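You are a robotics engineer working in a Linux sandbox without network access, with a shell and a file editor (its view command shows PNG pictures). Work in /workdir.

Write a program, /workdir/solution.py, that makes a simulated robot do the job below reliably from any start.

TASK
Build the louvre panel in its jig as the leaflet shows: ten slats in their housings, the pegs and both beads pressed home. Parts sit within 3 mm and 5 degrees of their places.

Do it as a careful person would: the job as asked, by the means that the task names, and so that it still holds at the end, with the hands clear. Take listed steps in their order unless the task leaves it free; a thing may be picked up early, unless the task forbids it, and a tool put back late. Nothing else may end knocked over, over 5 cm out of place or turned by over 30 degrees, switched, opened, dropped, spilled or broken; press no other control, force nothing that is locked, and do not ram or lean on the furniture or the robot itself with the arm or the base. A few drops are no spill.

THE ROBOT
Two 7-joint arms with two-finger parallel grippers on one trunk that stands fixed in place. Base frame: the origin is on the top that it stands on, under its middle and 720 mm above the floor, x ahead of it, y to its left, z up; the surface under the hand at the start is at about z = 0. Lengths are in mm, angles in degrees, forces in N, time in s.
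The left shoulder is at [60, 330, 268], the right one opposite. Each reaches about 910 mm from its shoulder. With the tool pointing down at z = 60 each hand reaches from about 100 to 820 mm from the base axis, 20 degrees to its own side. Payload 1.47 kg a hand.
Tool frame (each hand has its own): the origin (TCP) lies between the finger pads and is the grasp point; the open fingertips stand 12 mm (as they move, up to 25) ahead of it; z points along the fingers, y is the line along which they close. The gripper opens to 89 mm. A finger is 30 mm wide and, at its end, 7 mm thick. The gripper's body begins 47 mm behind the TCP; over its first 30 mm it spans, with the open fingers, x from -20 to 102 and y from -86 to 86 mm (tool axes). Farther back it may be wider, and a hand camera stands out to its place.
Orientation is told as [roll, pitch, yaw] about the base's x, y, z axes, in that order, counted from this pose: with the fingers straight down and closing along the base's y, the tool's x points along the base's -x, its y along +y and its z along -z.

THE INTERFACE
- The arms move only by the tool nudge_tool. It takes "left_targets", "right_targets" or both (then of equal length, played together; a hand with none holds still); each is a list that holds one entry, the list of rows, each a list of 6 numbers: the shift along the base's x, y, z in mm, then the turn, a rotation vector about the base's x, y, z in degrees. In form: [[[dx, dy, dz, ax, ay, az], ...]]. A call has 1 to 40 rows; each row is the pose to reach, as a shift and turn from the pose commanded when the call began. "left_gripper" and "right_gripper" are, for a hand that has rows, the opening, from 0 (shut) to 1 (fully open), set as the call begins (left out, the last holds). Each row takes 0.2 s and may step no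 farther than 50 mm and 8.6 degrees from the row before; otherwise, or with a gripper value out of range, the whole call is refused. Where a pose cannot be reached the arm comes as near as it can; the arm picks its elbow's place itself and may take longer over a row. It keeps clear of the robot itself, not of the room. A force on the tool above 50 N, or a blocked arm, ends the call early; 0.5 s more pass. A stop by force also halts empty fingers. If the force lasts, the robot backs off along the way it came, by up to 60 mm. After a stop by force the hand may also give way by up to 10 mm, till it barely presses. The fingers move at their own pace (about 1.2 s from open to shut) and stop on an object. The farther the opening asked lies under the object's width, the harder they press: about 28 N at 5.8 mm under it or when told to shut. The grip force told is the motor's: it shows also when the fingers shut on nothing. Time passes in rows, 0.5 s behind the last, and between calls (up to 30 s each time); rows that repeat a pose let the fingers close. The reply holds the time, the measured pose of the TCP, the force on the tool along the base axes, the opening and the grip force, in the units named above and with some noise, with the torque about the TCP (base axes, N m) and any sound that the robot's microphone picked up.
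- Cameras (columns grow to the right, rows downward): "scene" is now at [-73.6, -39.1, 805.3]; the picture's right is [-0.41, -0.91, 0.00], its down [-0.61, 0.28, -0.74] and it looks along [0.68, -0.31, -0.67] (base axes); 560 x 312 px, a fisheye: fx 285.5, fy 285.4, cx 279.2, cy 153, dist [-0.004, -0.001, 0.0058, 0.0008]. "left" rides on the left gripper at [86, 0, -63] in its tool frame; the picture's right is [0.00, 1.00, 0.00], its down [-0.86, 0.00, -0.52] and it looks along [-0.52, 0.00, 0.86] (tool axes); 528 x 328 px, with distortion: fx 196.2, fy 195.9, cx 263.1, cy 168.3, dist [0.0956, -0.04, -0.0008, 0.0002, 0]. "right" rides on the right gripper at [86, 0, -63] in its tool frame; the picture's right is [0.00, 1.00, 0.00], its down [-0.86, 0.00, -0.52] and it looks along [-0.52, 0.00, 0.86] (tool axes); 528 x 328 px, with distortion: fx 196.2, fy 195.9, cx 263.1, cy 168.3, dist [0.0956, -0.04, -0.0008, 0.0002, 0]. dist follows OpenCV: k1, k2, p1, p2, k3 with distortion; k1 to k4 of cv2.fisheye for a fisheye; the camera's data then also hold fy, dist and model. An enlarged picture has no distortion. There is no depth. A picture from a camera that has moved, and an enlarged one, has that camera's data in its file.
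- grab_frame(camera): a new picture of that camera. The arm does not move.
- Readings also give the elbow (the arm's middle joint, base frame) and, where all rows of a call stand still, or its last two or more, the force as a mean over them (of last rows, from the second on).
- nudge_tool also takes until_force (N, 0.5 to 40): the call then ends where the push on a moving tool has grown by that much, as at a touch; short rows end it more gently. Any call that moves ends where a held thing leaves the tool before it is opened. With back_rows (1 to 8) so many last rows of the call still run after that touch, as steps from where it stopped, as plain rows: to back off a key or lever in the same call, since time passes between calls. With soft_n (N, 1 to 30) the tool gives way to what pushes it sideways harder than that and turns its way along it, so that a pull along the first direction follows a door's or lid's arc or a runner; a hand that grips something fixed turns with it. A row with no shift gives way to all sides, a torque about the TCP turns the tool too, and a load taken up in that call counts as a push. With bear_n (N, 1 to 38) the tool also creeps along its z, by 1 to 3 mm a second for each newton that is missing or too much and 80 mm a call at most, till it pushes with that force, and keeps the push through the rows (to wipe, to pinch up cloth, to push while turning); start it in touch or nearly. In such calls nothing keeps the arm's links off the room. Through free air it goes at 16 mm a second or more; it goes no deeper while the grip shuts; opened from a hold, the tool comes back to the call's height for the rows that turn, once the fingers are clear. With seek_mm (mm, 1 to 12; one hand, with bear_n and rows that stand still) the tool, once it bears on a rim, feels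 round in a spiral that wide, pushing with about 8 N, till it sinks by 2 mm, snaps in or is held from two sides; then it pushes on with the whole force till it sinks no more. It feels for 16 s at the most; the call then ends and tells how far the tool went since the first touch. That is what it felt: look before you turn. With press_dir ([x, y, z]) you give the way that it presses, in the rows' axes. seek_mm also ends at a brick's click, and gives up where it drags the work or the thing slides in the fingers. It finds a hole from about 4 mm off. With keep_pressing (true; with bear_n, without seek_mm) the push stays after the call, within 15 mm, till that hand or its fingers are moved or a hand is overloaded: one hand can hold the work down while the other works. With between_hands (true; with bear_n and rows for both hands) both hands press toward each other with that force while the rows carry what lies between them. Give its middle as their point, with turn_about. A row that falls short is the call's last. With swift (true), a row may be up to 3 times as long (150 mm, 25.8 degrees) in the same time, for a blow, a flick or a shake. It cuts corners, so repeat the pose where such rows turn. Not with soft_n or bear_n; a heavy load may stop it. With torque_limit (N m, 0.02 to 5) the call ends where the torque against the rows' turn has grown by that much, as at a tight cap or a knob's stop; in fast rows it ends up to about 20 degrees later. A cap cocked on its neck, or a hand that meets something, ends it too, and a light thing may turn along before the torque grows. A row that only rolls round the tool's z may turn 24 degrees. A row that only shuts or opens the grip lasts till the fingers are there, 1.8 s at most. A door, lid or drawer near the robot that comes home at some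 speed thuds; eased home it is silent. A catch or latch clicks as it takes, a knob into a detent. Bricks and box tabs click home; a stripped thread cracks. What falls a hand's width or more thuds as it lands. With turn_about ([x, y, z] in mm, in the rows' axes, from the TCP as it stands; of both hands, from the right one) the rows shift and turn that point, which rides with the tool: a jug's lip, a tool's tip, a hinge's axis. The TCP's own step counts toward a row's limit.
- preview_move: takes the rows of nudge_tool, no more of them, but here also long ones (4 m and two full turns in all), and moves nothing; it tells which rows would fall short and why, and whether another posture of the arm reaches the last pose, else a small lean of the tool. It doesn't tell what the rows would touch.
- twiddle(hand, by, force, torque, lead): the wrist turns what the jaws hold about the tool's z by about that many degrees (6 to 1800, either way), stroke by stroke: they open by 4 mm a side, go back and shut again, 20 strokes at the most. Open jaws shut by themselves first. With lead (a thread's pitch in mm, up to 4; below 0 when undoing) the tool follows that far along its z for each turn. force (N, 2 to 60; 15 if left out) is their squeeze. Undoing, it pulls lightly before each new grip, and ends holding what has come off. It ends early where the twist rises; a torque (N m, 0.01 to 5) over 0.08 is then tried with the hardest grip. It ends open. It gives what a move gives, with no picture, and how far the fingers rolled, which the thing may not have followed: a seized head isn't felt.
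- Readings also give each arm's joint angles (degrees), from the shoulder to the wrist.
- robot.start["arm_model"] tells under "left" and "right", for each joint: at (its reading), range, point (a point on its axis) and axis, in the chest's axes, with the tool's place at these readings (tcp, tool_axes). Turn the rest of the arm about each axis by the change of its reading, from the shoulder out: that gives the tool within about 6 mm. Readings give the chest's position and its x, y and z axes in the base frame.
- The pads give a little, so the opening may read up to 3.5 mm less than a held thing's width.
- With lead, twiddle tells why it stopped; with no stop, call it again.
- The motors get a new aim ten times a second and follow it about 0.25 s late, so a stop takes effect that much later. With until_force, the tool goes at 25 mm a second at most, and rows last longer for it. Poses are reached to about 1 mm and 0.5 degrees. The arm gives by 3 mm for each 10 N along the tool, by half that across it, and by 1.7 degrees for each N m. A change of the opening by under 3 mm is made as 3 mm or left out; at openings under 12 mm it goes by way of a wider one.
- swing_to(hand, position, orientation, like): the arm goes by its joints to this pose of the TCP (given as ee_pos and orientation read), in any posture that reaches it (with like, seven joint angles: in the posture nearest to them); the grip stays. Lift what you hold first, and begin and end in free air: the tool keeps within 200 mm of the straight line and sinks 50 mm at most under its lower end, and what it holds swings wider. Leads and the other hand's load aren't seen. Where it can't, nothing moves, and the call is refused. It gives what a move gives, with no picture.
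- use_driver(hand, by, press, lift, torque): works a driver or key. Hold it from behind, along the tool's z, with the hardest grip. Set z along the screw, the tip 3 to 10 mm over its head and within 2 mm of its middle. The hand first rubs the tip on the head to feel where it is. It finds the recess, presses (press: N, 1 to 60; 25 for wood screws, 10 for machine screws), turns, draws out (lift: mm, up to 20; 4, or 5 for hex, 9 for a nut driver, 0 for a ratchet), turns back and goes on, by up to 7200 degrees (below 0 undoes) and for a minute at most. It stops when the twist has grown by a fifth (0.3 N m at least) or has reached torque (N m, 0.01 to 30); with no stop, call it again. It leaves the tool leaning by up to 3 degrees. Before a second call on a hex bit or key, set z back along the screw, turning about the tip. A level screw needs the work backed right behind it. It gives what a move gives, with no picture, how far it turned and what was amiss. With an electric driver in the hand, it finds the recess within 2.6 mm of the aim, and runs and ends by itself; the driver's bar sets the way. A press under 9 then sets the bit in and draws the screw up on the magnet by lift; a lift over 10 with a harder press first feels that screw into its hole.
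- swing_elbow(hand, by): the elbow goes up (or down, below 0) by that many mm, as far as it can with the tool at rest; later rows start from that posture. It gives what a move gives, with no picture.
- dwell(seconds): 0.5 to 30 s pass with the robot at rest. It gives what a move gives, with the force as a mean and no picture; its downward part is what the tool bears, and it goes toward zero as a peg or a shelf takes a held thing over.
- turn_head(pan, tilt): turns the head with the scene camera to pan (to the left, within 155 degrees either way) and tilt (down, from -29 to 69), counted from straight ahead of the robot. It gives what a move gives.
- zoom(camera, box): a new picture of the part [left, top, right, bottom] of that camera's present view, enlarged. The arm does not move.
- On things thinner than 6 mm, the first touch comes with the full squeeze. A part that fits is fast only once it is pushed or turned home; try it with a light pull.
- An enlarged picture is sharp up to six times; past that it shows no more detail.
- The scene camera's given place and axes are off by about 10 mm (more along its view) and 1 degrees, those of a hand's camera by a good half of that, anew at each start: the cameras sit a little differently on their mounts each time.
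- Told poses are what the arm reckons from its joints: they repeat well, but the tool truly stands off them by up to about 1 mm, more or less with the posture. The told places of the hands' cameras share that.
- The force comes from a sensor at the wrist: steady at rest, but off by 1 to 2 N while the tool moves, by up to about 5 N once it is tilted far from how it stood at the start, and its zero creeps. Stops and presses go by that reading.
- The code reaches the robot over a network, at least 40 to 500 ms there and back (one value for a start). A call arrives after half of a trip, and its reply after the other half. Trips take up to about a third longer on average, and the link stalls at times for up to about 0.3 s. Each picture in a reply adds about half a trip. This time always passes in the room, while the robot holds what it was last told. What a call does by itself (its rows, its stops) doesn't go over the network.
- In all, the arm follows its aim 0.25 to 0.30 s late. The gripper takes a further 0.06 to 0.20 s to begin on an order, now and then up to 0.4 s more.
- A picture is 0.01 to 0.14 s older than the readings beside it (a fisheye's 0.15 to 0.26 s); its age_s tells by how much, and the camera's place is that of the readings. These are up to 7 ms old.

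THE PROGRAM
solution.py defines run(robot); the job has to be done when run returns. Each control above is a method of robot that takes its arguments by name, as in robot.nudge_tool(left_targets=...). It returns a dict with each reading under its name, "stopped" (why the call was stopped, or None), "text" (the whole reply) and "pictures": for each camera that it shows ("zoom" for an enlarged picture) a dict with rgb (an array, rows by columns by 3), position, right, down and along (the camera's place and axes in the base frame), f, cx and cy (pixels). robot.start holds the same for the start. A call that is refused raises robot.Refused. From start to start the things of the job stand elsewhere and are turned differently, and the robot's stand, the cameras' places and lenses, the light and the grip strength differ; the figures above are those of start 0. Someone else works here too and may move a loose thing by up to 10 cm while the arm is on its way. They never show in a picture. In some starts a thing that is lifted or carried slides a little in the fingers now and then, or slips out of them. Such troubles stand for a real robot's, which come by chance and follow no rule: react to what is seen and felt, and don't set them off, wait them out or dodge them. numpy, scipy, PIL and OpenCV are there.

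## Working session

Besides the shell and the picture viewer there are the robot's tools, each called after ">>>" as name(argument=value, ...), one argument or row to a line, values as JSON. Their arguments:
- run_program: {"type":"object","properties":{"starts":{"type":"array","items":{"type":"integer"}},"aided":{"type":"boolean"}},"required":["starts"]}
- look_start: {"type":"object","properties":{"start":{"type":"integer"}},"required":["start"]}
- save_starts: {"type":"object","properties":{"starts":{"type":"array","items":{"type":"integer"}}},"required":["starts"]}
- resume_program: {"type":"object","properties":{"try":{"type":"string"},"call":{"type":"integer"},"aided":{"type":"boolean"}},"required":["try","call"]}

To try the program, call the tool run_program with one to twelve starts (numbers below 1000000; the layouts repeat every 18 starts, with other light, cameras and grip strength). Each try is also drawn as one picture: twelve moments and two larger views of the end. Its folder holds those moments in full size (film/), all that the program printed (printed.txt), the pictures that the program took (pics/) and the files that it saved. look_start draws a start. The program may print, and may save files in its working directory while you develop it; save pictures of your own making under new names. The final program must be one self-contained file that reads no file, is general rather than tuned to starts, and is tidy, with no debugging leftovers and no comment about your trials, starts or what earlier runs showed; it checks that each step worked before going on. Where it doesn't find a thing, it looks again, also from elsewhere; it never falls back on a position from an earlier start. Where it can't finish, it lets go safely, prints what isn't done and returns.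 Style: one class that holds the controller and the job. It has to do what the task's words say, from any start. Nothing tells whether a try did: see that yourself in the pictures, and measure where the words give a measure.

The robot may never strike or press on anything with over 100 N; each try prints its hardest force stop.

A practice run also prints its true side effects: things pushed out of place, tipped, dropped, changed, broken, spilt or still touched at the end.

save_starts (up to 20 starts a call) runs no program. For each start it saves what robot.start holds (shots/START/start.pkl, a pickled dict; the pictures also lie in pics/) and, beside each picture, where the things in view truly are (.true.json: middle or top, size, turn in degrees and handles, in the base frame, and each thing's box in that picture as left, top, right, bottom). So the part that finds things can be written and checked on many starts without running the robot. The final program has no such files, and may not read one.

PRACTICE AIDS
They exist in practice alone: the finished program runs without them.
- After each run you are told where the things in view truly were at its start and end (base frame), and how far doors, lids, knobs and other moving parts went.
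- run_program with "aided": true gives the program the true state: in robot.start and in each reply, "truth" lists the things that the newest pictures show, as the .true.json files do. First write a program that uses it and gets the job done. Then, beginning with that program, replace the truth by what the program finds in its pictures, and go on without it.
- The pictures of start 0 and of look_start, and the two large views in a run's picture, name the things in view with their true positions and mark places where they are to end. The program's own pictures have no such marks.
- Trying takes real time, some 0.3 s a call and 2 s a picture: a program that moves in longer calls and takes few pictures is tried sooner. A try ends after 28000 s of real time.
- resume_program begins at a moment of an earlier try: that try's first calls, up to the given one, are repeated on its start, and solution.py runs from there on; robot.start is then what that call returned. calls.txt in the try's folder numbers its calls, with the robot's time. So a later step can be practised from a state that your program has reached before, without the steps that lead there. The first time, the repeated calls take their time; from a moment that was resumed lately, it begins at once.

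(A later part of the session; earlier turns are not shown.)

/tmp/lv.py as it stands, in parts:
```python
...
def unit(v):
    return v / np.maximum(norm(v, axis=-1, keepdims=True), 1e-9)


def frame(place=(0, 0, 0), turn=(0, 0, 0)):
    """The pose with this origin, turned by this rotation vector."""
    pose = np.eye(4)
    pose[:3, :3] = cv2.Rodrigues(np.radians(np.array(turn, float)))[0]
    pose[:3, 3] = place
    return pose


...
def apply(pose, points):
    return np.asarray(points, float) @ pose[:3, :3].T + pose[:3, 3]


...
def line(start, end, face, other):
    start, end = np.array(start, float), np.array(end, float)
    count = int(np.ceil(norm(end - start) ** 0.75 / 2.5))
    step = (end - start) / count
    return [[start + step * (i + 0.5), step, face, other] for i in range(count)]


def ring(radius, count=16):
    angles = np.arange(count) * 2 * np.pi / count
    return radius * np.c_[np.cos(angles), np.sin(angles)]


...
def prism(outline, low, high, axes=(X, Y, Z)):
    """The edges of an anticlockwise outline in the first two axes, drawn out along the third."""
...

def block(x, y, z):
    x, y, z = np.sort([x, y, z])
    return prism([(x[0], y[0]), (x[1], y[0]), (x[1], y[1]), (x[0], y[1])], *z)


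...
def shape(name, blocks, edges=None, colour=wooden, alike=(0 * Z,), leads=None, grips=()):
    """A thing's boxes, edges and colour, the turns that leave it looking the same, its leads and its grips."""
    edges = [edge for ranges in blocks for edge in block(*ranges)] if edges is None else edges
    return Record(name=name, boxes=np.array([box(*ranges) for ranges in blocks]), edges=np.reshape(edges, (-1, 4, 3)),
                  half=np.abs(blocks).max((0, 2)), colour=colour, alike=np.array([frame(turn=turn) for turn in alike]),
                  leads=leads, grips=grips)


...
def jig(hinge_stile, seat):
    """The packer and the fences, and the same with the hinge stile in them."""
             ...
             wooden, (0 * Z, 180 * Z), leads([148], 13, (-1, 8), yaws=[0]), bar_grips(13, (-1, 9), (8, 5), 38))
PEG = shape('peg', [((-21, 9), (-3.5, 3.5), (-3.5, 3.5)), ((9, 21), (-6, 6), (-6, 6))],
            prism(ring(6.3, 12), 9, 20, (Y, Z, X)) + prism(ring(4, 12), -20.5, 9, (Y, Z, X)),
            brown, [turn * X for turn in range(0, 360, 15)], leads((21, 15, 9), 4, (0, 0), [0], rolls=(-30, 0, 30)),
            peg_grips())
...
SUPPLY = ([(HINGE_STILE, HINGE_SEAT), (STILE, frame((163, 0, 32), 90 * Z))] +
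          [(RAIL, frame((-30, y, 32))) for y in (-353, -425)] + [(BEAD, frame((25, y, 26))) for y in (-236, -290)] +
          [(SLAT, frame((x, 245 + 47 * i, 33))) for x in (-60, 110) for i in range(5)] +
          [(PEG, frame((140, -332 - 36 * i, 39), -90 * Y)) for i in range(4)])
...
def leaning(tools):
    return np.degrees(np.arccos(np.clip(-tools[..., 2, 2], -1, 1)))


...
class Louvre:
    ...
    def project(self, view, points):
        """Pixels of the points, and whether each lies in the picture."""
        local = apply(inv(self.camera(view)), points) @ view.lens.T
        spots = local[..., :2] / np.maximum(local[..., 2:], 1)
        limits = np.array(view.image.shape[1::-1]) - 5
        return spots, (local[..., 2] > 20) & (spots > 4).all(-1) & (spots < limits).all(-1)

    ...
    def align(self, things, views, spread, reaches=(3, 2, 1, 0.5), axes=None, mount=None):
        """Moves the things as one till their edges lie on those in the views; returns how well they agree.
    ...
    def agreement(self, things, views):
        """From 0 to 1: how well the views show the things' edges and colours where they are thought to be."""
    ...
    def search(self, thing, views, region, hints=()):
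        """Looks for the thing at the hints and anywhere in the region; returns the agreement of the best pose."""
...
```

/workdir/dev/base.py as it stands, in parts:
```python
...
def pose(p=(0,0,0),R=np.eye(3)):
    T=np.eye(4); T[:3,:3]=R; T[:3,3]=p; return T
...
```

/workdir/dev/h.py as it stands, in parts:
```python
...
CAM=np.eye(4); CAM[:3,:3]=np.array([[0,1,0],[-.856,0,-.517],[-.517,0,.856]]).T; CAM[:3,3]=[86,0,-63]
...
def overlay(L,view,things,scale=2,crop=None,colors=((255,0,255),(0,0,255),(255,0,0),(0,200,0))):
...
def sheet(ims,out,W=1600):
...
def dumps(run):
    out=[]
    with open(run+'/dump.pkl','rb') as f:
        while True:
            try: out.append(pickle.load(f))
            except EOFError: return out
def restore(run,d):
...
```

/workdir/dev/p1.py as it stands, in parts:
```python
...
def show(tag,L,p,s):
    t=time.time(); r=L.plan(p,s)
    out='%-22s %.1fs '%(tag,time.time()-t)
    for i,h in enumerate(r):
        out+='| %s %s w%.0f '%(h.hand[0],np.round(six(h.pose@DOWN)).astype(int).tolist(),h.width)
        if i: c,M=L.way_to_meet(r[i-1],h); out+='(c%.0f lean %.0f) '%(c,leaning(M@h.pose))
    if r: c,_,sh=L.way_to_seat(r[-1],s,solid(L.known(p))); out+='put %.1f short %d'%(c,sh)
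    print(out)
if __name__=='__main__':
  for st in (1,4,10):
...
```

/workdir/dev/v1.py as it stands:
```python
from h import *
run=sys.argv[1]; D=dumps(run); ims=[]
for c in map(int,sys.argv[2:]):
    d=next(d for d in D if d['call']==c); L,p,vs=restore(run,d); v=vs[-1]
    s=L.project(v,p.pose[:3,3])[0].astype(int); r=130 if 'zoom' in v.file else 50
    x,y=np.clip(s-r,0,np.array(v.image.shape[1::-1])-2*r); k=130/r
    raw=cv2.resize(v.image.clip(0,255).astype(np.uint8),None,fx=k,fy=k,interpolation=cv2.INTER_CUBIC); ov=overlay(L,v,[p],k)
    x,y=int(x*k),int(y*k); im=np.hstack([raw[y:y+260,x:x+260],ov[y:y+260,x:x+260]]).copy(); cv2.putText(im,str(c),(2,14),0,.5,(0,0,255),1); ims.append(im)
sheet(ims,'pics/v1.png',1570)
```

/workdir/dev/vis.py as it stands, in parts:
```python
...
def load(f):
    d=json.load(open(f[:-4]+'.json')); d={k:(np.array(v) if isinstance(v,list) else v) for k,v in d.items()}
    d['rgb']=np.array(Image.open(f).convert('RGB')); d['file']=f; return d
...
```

View /workdir/pics/m.png

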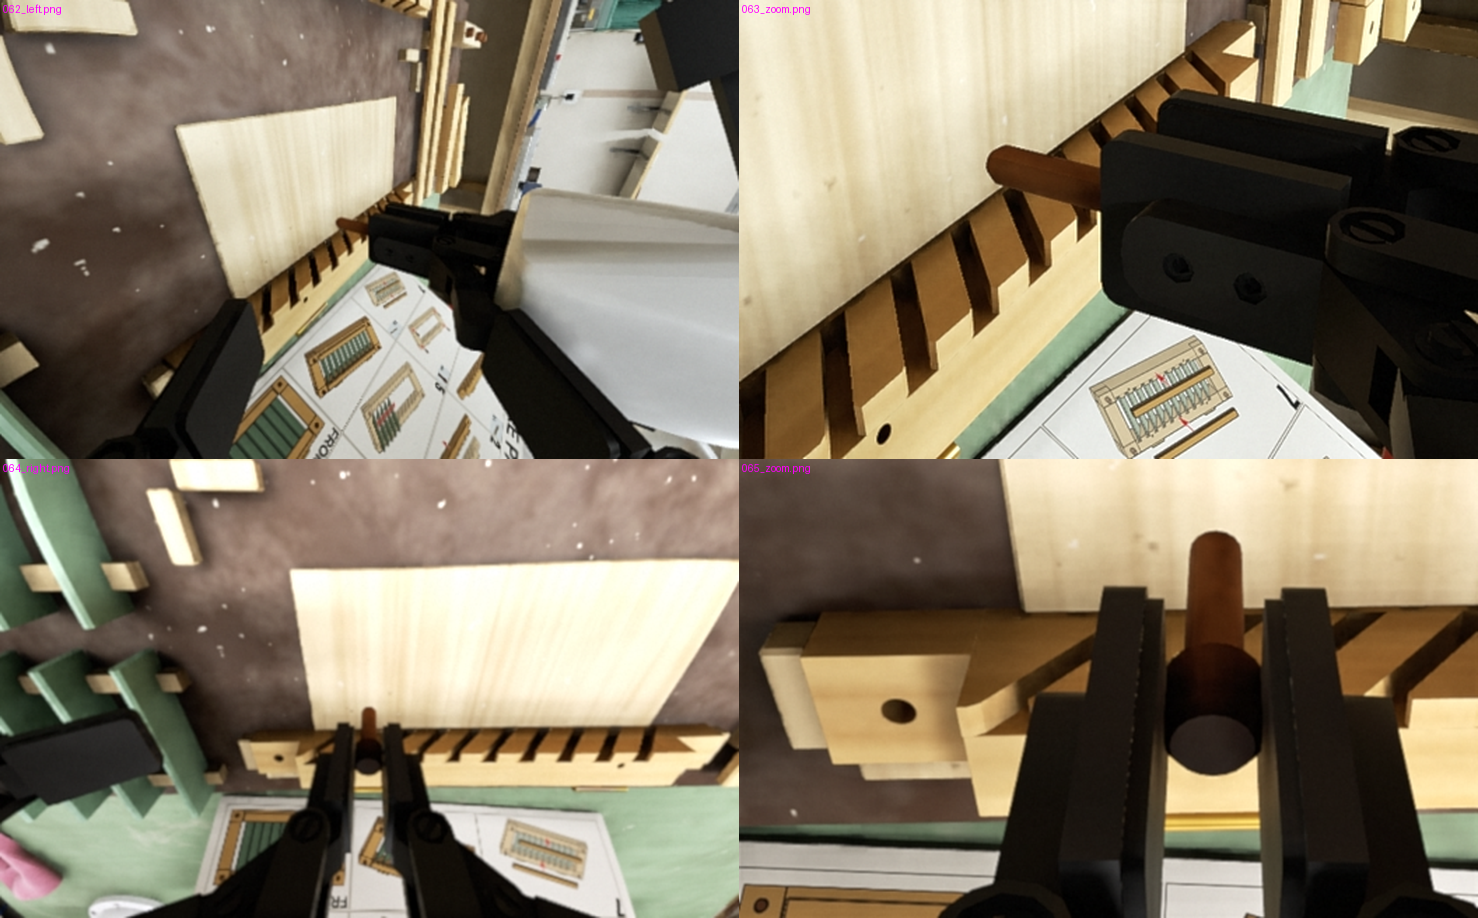

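```bash
cd /workdir; grep -rhl '"peg\|peg"' shots/*/pics/*.true.json | head -3; python3 - <<'E'
import json,glob
for f in glob.glob('/workdir/shots/*/pics/*.true.json'):
    t=json.load(open(f)); t=t if isinstance(t,list) else t.get('things',t)
    p=[x for x in t if 'peg' in x['name']]
    if p: print(f,p[0]); break
E
cd /workdir; python3 dev/v1.py runs/022_start1 112 115 126 129 135 139 142 163 173 176 211 257
```

```text
shots/0/pics/000_left.true.json
shots/0/pics/000_right.true.json
shots/0/pics/000_scene.true.json
/workdir/shots/3/pics/000_scene.true.json {'name': 'oak peg', 'centre': [637.0, -567.0, 39.0], 'size': [13.0, 13.0, 42.0], 'yaw': 90.0, 'tilt': 0, 'foot_top_z': [18.0, 60.0]}
```

View /workdir/pics/v1.png

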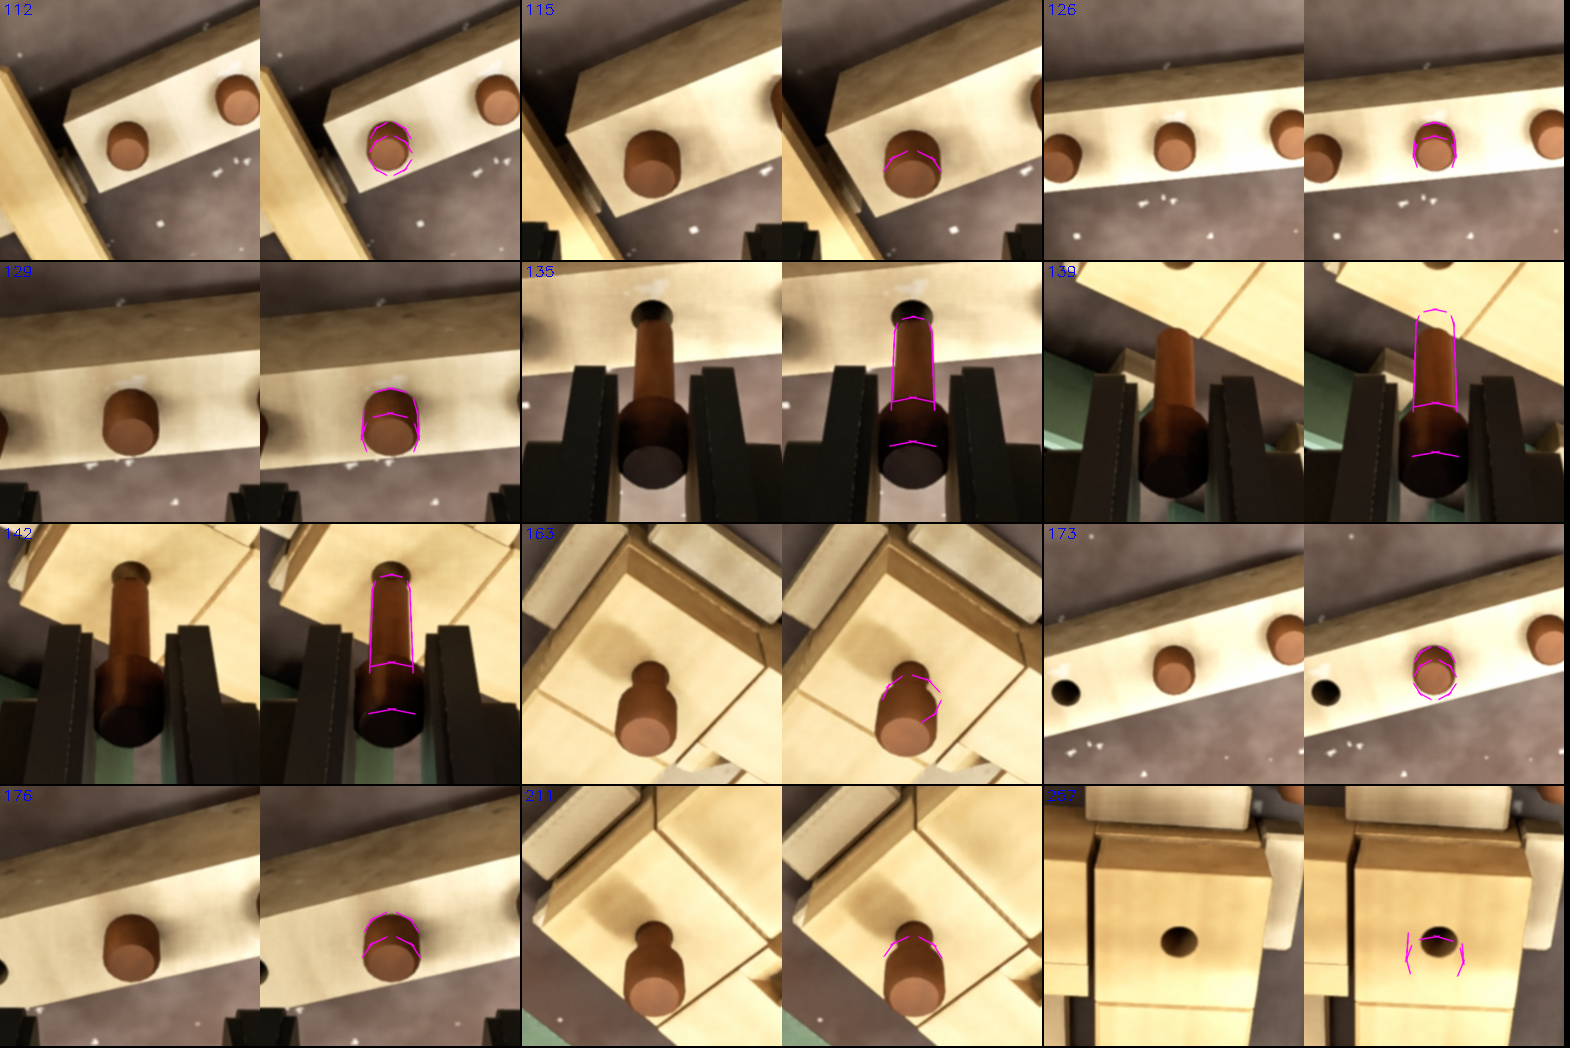

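```bash
cd /workdir; python3 - <<'E'
import re
s=open('src/a_geometry.py').read()
s=s.replace('''def block(x, y, z):''','''def turned(profile, count=20):
    """The edges of a solid turned about x; the profile lists x and radius from end to end."""
    (x, radius), edges = np.transpose(profile), []
    slopes = unit(np.c_[-np.diff(radius), np.diff(x)])
    for angle in np.arange(count) * 360 / count:
        outs = [frame(turn=(angle + more * 180 / count) * X)[:3, 1] for more in (-1, 0, 1)]
        faces = [slopes @ [X, out] for out in outs]
        points = np.outer(x, X) + np.outer(radius, outs[1])
        for i in range(1, len(x) - 1):
            edges.append([points[i], np.cross(X, outs[1]) * radius[i] * 2 * np.pi / count, faces[1][i - 1], faces[1][i]])
            if i < len(x) - 2:
                edges += line(points[i], points[i + 1], faces[0][i], faces[2][i])
    return edges


def block(x, y, z):''')
s=s.replace('''PEG = shape('peg', [((-21, 9), (-3.5, 3.5), (-3.5, 3.5)), ((9, 21), (-6, 6), (-6, 6))],
            prism(ring(6.3, 12), 9, 20, (Y, Z, X)) + prism(ring(4, 12), -20.5, 9, (Y, Z, X)),''','''PEG = shape('peg', [((-21, 9), (-2.8, 2.8), (-2.8, 2.8)), ((9, 21), (-4.4, 4.4), (-4.4, 4.4))],
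            turned([(-21, 0), (-21, 2.3), (-19, 3.7), (9, 3.7), (9, 6), (20, 6), (21, 5), (21, 0)]),''')
open('src/a_geometry.py','w').write(s)
E
cat > dev/q1.py <<'E'
from h import *
import lv
run='runs/022_start1'; D=dumps(run)
def setprof(p): PEG.edges=np.reshape(turned(p),(-1,4,3))
cases=[]
for c in (112,115,126,129,173,176,135,139,142,163,211):
    d=next(d for d in D if d['call']==c); L,p,vs=restore(run,d)
    if c in (163,211): p.pose=frame(12*Z)@p.pose if abs(p.pose[2,3]-39)<3 else p.pose
    if c<130 or 170<c<180: p.pose=L.jig.pose@SUPPLY[d['part']][1]
    cases.append((c,L,p,vs[-1:],p.pose.copy()))
def run_all(prof,draw=False):
    setprof(prof); tot=[]; ims=[]
    for c,L,p,vs,p0 in cases:
        p.pose=p0.copy()
        s=L.align([p],vs,(2,2,2,2,2,2) if 130<c<150 else (2,2,.3,.3,.3,.1),(1.5,1,.5,.3))
        tot.append(s)
        if draw:
            v=vs[-1]; sp=L.project(v,p.pose[:3,3]+10*Z)[0].astype(int); r=105
            x,y=np.clip(sp-r,0,np.array(v.image.shape[1::-1])-2*r); k=1.85
            ov=overlay(L,v,[p],k); x,y=int(x*k),int(y*k); im=ov[y:y+388,x:x+388].copy(); cv2.putText(im,'%d %.2f'%(c,s),(2,14),0,.5,(0,0,255),1); ims.append(im)
            print(c,round(s,2),p.pose[:3,3]-p0[:3,3],p.pose[:3,3])
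    if draw: sheet(ims,'pics/v1.png',1570)
    return np.mean(tot)
def prof(q): rt,lt,rs,rh,lc,rc,lu,ru=q; return [(-21,0),(-21,rt),(-21+lt,rs),(9,rs),(9,ru),(9+lu,rh),(21-lc,rh),(21,rc),(21,0)]
if __name__=='__main__':
    q=np.array([2.3,2,3.7,6,1,5,1,5.])
    best=run_all(prof(q)); print(best)
    for step in (.4,.2,.1):
        for it in range(2):
            for i in range(8):
                for sg in (1,-1):
                    t=q.copy(); t[i]+=sg*step
                    if t.min()<.1: continue
                    s=run_all(prof(t))
                    if s>best: best,q=s,t; break
        print(step,best,q)
    run_all(prof(q),True)
E
time python3 dev/q1.py
```

```text
0.5453616584933759
0.4 0.6047325437479194 [1.5 2.  3.7 6.  1.4 5.  0.2 5.4]
0.2 0.63177222281115 [1.3 1.8 3.7 6.4 1.8 5.2 0.4 5.4]
0.1 0.6343247291710101 [1.3 1.7 3.7 6.4 1.8 5.1 0.6 5.4]
112 0.74 [ 0.4   0.69 -0.01] [ 637.33 -458.7    39.03]
115 0.72 [ 0.37  0.62 -0.02] [ 637.3  -458.77   39.02]
126 0.75 [ 0.36  0.74 -0.01] [ 637.26 -494.65   39.03]
129 0.7 [ 0.46  0.64 -0.02] [ 637.36 -494.75   39.01]
173 0.75 [ 0.64 -0.31 -0.01] [ 637.33 -530.59   39.2 ]
176 0.72 [ 0.96 -0.54 -0.04] [ 637.65 -530.82   39.18]
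135 0.5 [ 0.13 -0.23 -1.01] [ 637.78 -495.1    74.86]
139 0.34 [ 0.14  0.45 -0.95] [579.41  43.24  94.47]
142 0.45 [ 1.84 -2.6  -0.86] [580.72  39.    73.98]
163 0.67 [-1.24  0.46  0.01] [577.26  44.16  51.03]
211 0.64 [-0.03 -0.55 -0.  ] [414.49  42.2   51.13]
real	0m10.009s
user	0m10.145s
sys	0m0.120s
```

View /workdir/pics/v1.png

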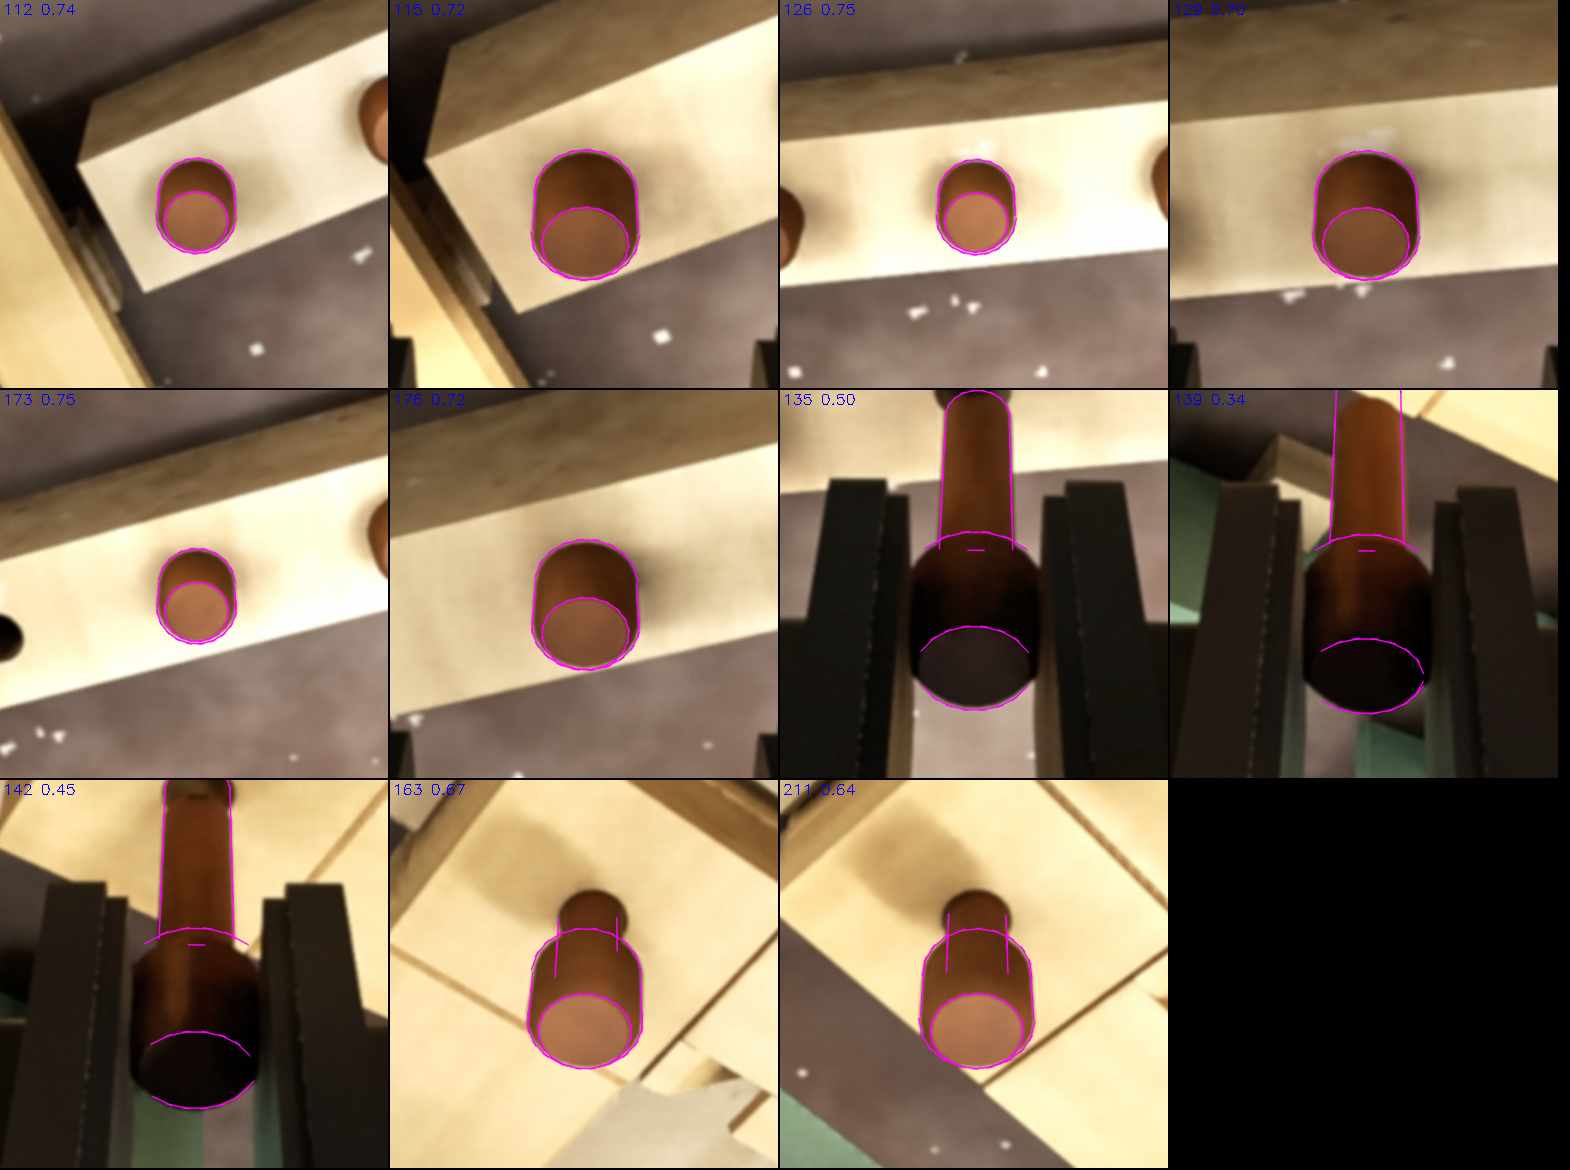

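```bash
cd /workdir; grep -n "held\|> pick\|> insert\|!!" runs/022_start1/log.txt | sed -n 15,60p | cut -c1-170
cat > dev/q2.py <<'E'
from h import *
run='runs/022_start1'; D=dumps(run)
def tool_of(v): 
    T=v.told@inv(CAM); return T
def setprof(p): PEG.edges=np.reshape(turned(p),(-1,4,3))
setprof([(-21,0),(-21,2.4),(-18.8,3.75),(9,3.75),(9,5.2),(10,6.3),(19.4,6.3),(21,5.1),(21,0)])
ims=[]
for d in D:
    if d['name']=='refit' and d['held'] and d['part']>=16:
        L,p,vs=restore(run,d); T=tool_of(vs[0]); res=[]
        base=T@frame(35.5*Z,90*Y); ax=T@frame(18*Z)
        for pitch in range(-30,31,10):
            for dz in (0,4):
                p.pose=ax@frame(dz*Z,pitch*Y)@inv(ax)@base
                s=L.align([p],vs,(1,.3,2,.3,6,.3),(2,1,.5,.3),axes=ax); res.append((s,pitch,dz,p.pose))
        res.sort(key=lambda r:-r[0]); p.pose=res[0][3]
        def desc(P): 
            Q=inv(T)@P; return '%s piv %.0f tip %s'%(np.round(apply(Q,(15,0,0)),1),np.degrees(np.arctan2(-Q[0,0],-Q[2,0])),np.round(apply(Q,(-21,0,0)),1))
        tr=[t for t in d['truth'] or [] if 'peg' in t['name'] and norm(np.array(t['centre'])-p.pose[:3,3])<20]
        print(d['call'],'%.2f'%res[0][0],desc(res[0][3]),'| 4th %.2f'%res[3][0],desc(res[3][3]),[(p.pose[:3,3]-t['centre'],t['tilt']) for t in tr],'lean %.0f'%leaning(T))
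        v=vs[-1]; sp=L.project(v,p.pose[:3,3])[0].astype(int); r=130
        x,y=np.clip(sp-r,0,np.array(v.image.shape[1::-1])-2*r); k=1.5
        ov=overlay(L,v,[p],k); x,y=int(x*k),int(y*k); im=ov[y:y+388,x+65:x+325].copy(); cv2.putText(im,'%d %.2f'%(d['call'],res[0][0]),(2,14),0,.5,(0,0,255),1); ims.append(im)
sheet(ims,'pics/v1.png',1580)
E
time python3 dev/q2.py
```

```text
62:   held [   0.8    0.4   22.4    0.1   -0.1 -179.8]
65:  . #103 r {'bear_n': 10, 'seek_mm': 3} [497.0, -297.8, 53.3] F [0.0, -0.3, 0.0] w 39.6 J [27, 13, -22, 134, 8, 35, -2] row 11 (right hand): it sank and bears again, o
71: > pick right grip [ 35.5   0.    0.  -35.2  84.9 -35.2] w13 o31 of peg@[ 636.4 -459.2   39.4 -116.1  -20.6 -116.5] t=212
75:  !! pick the fingers met something above the peg
79: > pick right grip [35.5  0.   0.   0.  90.   0. ] w13 o31 of peg@[ 637.1 -494.6   40.   123.7   -7.1  124.1] t=234
85:   held [35.2 -0.1  1.1  0.  84.3 -0. ]
86: > insert peg 1 t=250
88:   held [35.  -0.   2.2  0.  87.4  0. ]
91:   held [35.4  0.1  1.6  0.  84.8 -0. ]
95:  !! insert it does not go in
96: > insert peg 1 t=284
98:   held [34.8 -0.2  5.  -0.1 86.2  0. ]
101:   held [35.1 -0.3  5.3 -0.1 88.4  0.1]
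104:  . #157 r {'bear_n': 10, 'seek_mm': 3} [578.2, 44.8, 83.9] F [-0.9, -0.3, 0.2] w 12.9 J [20, 44, 23, 80, -20, 60, -73] row 11 (right hand): it sank and bears again, 
114: > pick right grip [ 35.5   0.    0.  -35.2  84.9 -35.2] w13 o31 of peg@[ 636.9 -530.7   40.1 -111.   -28.3 -111.5] t=336
117:  !! pick the peg is not where it was
121: > pick right grip [ 35.5   0.   -0.  -69.3  69.3 -69.3] w13 o31 of peg@[ 637.2 -566.3   39.9  -98.4  -44.1  -98.9] t=359
127:   held [ 34.3   0.4  -0.2 -70.6  67.  -67.1]
128: > insert peg 2 t=376
130:   held [ 34.2   1.3   0.2 -69.   70.  -69.8]
133:   held [ 34.4   1.4   0.2 -70.5  67.6 -67.4]
136:  . #205 r {'bear_n': 10, 'seek_mm': 3} [416.1, 44.6, 87.3] F [-0.5, -0.8, 0.5] w 12.9 J [30, 22, 18, 114, -9, 48, 8] row 9 (right hand): it sank and bears again, or 
146: > pick right grip [ 37.5   0.    4.4 109.6   0.  142.8] w13 o31 of peg@[ 637.1 -529.8   38.2  -49.   -77.1  -51.3] t=421
152:   held [  37.6   -0.1    8.9 -110.2   -0.  -142.3]
153: > insert peg 3 t=439
155:   held [  39.4   -0.1   22.1  -85.2   -0.1 -158.5]
158:   held [  39.4   -0.1   22.2  -84.3   -0.1 -159. ]
162:  !! insert it does not go in
163: > insert peg 3 t=472
165:   held [  39.4   -0.1   22.   -83.6   -0.1 -159.4]
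168:   held [ 51.5   0.1  -4.9 112.2  -0.1 140.5]
175:  !! insert the peg is not in its place
223: > pick right grip [ 35.5  -0.   -0.  127.3   0.  127.3] w13 o31 of peg@[ 637.2 -458.5   40.2    6.6  -88.7    6.7] t=753
229:   held [ 36.6   0.2   2.5 130.1  -0.1 124.3]
230: > insert peg 3 t=770
232:   held [ 36.1   0.4  -1.6 128.5  -0.3 125.8]
235:   held [ 36.    0.6  -2.3 132.3  -0.4 121.7]
241: > pick right grip [ 35.5  -0.   -0.  127.3   0.  127.3] w13 o31 of peg@[ 579.5 -296.2   56.8    1.7  -77.8    2.1] t=788
247:   held [ 34.6   0.1  -4.5 126.8  -0.1 127.7]
248: > insert peg 3 t=802
250:   held [ 37.5   0.1  21.   88.1  -0.  156.9]
252:  . #416 r  [558.4, -296.0, 113.2] F [-0.2, -0.7, -0.2] w 0.0 J [15, 6, -16, 146, -27, -4, 27] row 5 (right hand): the held thing left the tool; the commanded pose i 
253:  !! insert the peg slipped out of the fingers
392: > pick right grip [ 37.5   0.    4.4 109.6   0.  142.8] w13 o31 of peg@[ 568.    15.7   67.1  -28.   -20.3 -105.3] t=1505
395:  !! pick the peg is not where it was
604: > pick right grip [22.   0.  18.1  0.   0.   0. ] w13 o31 of peg@[414.2  72.2  66.9  21.8 -21.5  88.7] t=2584
135 0.57 [ 0.5  0.1 20.6] piv 6 tip [ 4.5  0.1 56.4] | 4th 0.57 [-0.4  0.1 21.6] piv 7 tip [ 4.   0.1 57.3] [] lean 0
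139 0.48 [-0.3  0.1 21.1] piv -1 tip [-0.9  0.1 57.1] | 4th 0.46 [-0.3  0.1 20.9] piv -1 tip [-0.7  0.1 56.9] [] lean 6
142 0.47 [ 0.   0.2 20.7] piv -1 tip [-0.5  0.3 56.7] | 4th 0.42 [ 0.1  0.2 20.8] piv 6 tip [ 3.7  0.3 56.6] [(array([ 0.79, -0.93,  0.56]), 3)] lean 3
151 0.64 [-0.9  0.  17.9] piv -3 tip [-3.1  0.  53.9] | 4th 0.52 [-0.6  0.  17.8] piv 3 tip [ 1.   0.  53.7] [(array([ 0.55, -0.54, -0.37]), 8)] lean 5
154 0.63 [-0.9 -0.  17.9] piv -3 tip [-3.  -0.1 53.8] | 4th 0.52 [-1.1  0.  18. ] piv -10 tip [-7.4  0.  53.5] [(array([ 0.66, -0.94, -0.15]), 7)] lean 4
195 0.60 [-0.2  0.1 19.9] piv 5 tip [ 2.8  0.1 55.8] | 4th 0.59 [-0.3  0.1 20.2] piv 5 tip [ 2.5  0.1 56.1] [(array([ 2.03, -0.7 , -0.08]), 0)] lean 2
199 0.62 [-0.5  0.1 20. ] piv -3 tip [-2.3  0.1 55.9] | 4th 0.61 [-0.3  0.1 19.8] piv -3 tip [-2.4  0.1 55.8] [(array([-0.14, -0.08, -0.64]), 5)] lean 3
202 0.67 [-0.   0.  19.8] piv 3 tip [ 1.9  0.  55.8] | 4th 0.67 [-0.6  0.  20.5] piv 3 tip [ 1.4  0.  56.4] [(array([ 0.92,  0.62, -0.31]), 1)] lean 1
230 0.58 [-0.2  0.  22. ] piv -13 tip [-8.4  0.  57.1] | 4th 0.57 [-0.  -0.  21.8] piv -15 tip [-9.1 -0.  56.6] [(array([ 0.64, -1.77,  3.92]), 1)] lean 12
234 0.68 [-1.4 -0.  23.1] piv -13 tip [-9.7 -0.  58.1] | 4th 0.66 [-0.8 -0.  22.6] piv -14 tip [-9.4 -0.1 57.5] [(array([ 1.17, -0.44,  2.5 ]), 3)] lean 14
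237 0.67 [-1.8  0.  23.5] piv -13 tip [-9.8 -0.  58.6] | 4th 0.66 [-0.3 -0.  22.1] piv -14 tip [-8.9 -0.  57. ] [(array([ 0.41, -0.07,  2.78]), 22)] lean 34
245 0.60 [-1.7  0.1 21.2] piv -12 tip [-9.1  0.2 56.4] | 4th 0.59 [-0.7  0.1 20.2] piv -13 tip [-8.6  0.2 55.3] [(array([ 0.61, -0.24,  0.86]), 18)] lean 34
248 0.59 [-1.4  0.4 21.1] piv -15 tip [-10.7   0.6  55.8] | 4th 0.58 [-1.8  0.4 21.5] piv -15 tip [-10.9   0.5  56.3] [(array([ 0.32, -0.75,  1.07]), 18)] lean 35
385 0.53 [-0.2  0.3 20.7] piv 1 tip [ 0.2  0.4 56.7] | 4th 0.53 [ 0.   0.3 20.5] piv -0 tip [-0.1  0.4 56.5] [] lean 1
389 0.60 [-0.5  0.4 21. ] piv 0 tip [-0.3  0.5 57. ] | 4th 0.60 [-0.3  0.4 20.8] piv -0 tip [-0.3  0.5 56.8] [] lean 3
392 0.49 [-0.5  0.3 21.2] piv 5 tip [ 2.3  0.4 57.1] | 4th 0.48 [-0.1  0.3 20.6] piv -2 tip [-1.2  0.4 56.5] [] lean 1
411 0.40 [ 0.9  0.  23.7] piv -15 tip [-8.2  0.  58.6] | 4th 0.37 [ 0.5  0.  24.1] piv -14 tip [-8.3  0.  59. ] [] lean 11
415 0.39 [ 0.4 -0.  24. ] piv -18 tip [-10.5  -0.   58.3] | 4th 0.39 [ 0.2 -0.  24. ] piv -17 tip [-10.4  -0.   58.4] [] lean 0
real	0m5.930s
user	0m6.029s
sys	0m0.132s
```

View /workdir/pics/v1.png

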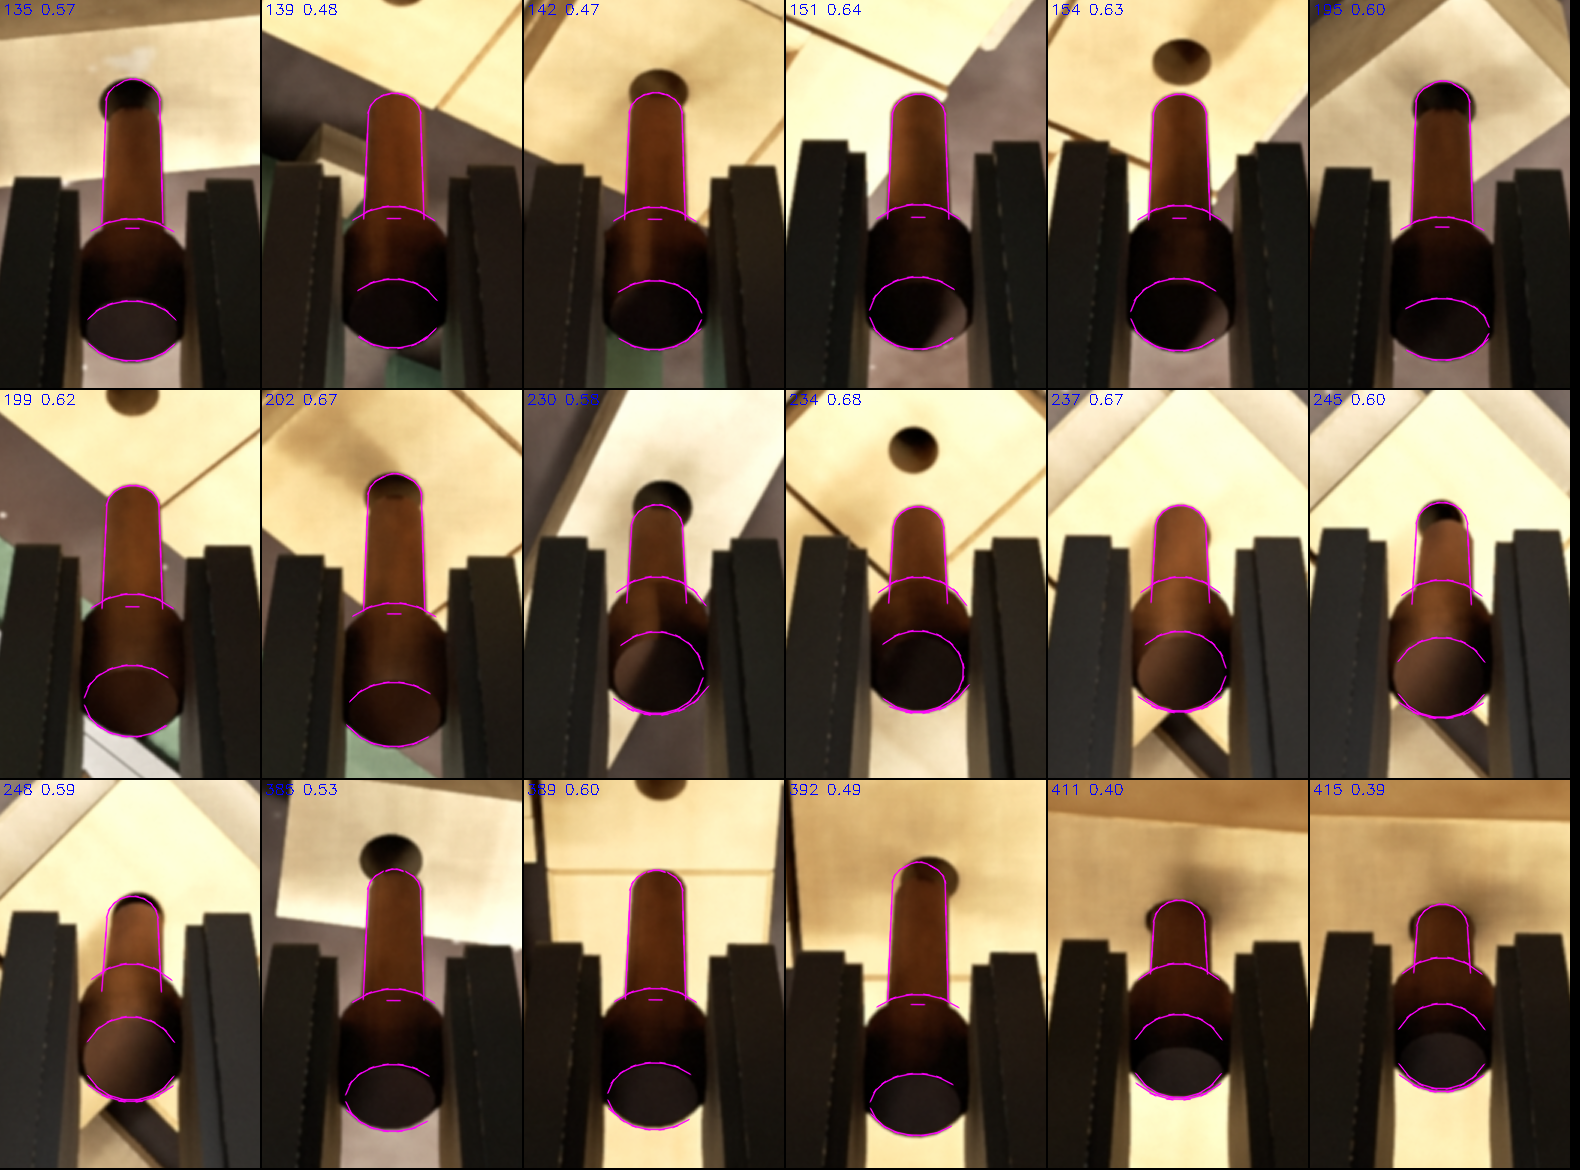

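```bash
cd /workdir; python3 - <<'E'
s=open('src/a_geometry.py').read()
s=s.replace("turned([(-21, 0), (-21, 2.3), (-19, 3.7), (9, 3.7), (9, 6), (20, 6), (21, 5), (21, 0)]),","turned([(-21, 0), (-21, 2.4), (-18.8, 3.8), (9, 3.8), (9, 4.9), (10.5, 6.3), (19.4, 6.3), (21, 5.1), (21, 0)]),")
open('src/a_geometry.py','w').write(s)
E
cat > dev/q3.py <<'E'
from h import *
run='runs/022_start1'; D=dumps(run); ims=[]
for c in map(int,sys.argv[1:]):
    d=[d for d in D if d['call']==c and d['name']=='search' and d['part']>=16][-1]; L,p,vs=restore(run,d)
    reg=d['args'][0]
    t0=time.time(); s=L.search(p,vs,reg)
    print(c,len(vs),'%.2f'%s,None if p.pose is None else (p.pose[:3,3],p.pose[:3,0]),'%.1fs'%(time.time()-t0),'region',reg[:2,3],[(t['centre'],t['tilt']) for t in d['truth'] or [] if 'peg' in t['name']])
    if p.pose is None: continue
    for v in vs:
        sp,ins=L.project(v,p.pose[:3,3]); r=40
        if not ins: continue
        x,y=np.clip(sp.astype(int)-r,0,np.array(v.image.shape[1::-1])-2*r); k=2.4
        ov=overlay(L,v,[p],k); x,y=int(x*k),int(y*k); im=ov[y:y+192,x:x+192].copy(); cv2.putText(im,'%d %.2f'%(c,L.agreement([p],[v])),(2,14),0,.5,(0,0,255),1); ims.append(im)
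sheet(ims,'pics/v1.png',1580)
E
time python3 dev/q3.py 123 183 263 278 284 291 297 304 311 318 327 334 341
```

```text
123 3 0.00 None 1.2s region [ 638.6  -459.33] [([637.0, -567.0, 39.0], 0), ([637.0, -531.0, 39.0], 0)]
183 3 0.00 None 1.1s region [ 637.19 -530.6 ] [([637.0, -567.0, 39.0], 0), ([637.0, -531.0, 39.0], 0)]
263 3 0.35 (array([ 626.31, -324.76,   20.  ]), array([-1.  , -0.09, -0.01])) 1.3s region [ 579.91 -295.64] [([627.0, -326.0, 21.0], 85)]
278 6 0.38 (array([ 625.42, -324.08,   21.56]), array([-0.99,  0.  ,  0.14])) 2.3s region [507.66 -96.78] [([415.0, 43.0, 39.0], 0), ([627.0, -326.0, 21.0], 85)]
284 3 0.39 (array([ 626.38, -326.43,   19.27]), array([-0.99, -0.01,  0.12])) 1.5s region [ 607.78 -216.66] [([415.0, 43.0, 39.0], 0), ([627.0, -326.0, 21.0], 85)]
291 3 0.26 (array([ 626.73, -325.08,   19.7 ]), array([-0.99, -0.06,  0.11])) 1.3s region [ 607.99 -396.66] [([415.0, 43.0, 39.0], 0), ([627.0, -326.0, 21.0], 85)]
297 3 0.50 (array([569.3 ,  19.67,  64.61]), array([-0.26, -0.82,  0.51])) 0.9s region [ 407.78 -216.9 ] [([415.0, 43.0, 39.0], 0), ([627.0, -326.0, 21.0], 85)]
304 3 0.41 (array([ 628.14, -325.77,   19.97]), array([-1.  , -0.05,  0.03])) 1.0s region [ 407.99 -396.9 ] [([415.0, 43.0, 39.0], 0), ([627.0, -326.0, 21.0], 85)]
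311 3 0.34 (array([ 615.51, -300.65,   39.63]), array([-0.1 , -0.91, -0.41])) 1.2s region [607.57 -36.67] [([415.0, 43.0, 39.0], 0), ([627.0, -326.0, 21.0], 85)]
318 3 0.35 (array([ 628.  , -327.8 ,   21.61]), array([-0.99,  0.11,  0.05])) 1.1s region [ 608.19 -576.66] [([415.0, 43.0, 39.0], 0), ([627.0, -326.0, 21.0], 85)]
327 3 0.20 (array([ 468.84, -268.84,   21.8 ]), array([-1.  ,  0.01,  0.04])) 1.1s region [407.57 -36.9 ] [([415.0, 43.0, 39.0], 0), ([627.0, -326.0, 21.0], 85)]
334 3 0.00 None 1.0s region [ 408.19 -576.9 ] [([415.0, 43.0, 39.0], 0), ([627.0, -326.0, 21.0], 85)]
341 3 0.00 None 1.0s region [607.36 143.33] [([627.0, -326.0, 21.0], 85)]
real	0m17.670s
user	0m17.567s
sys	0m0.563s
```

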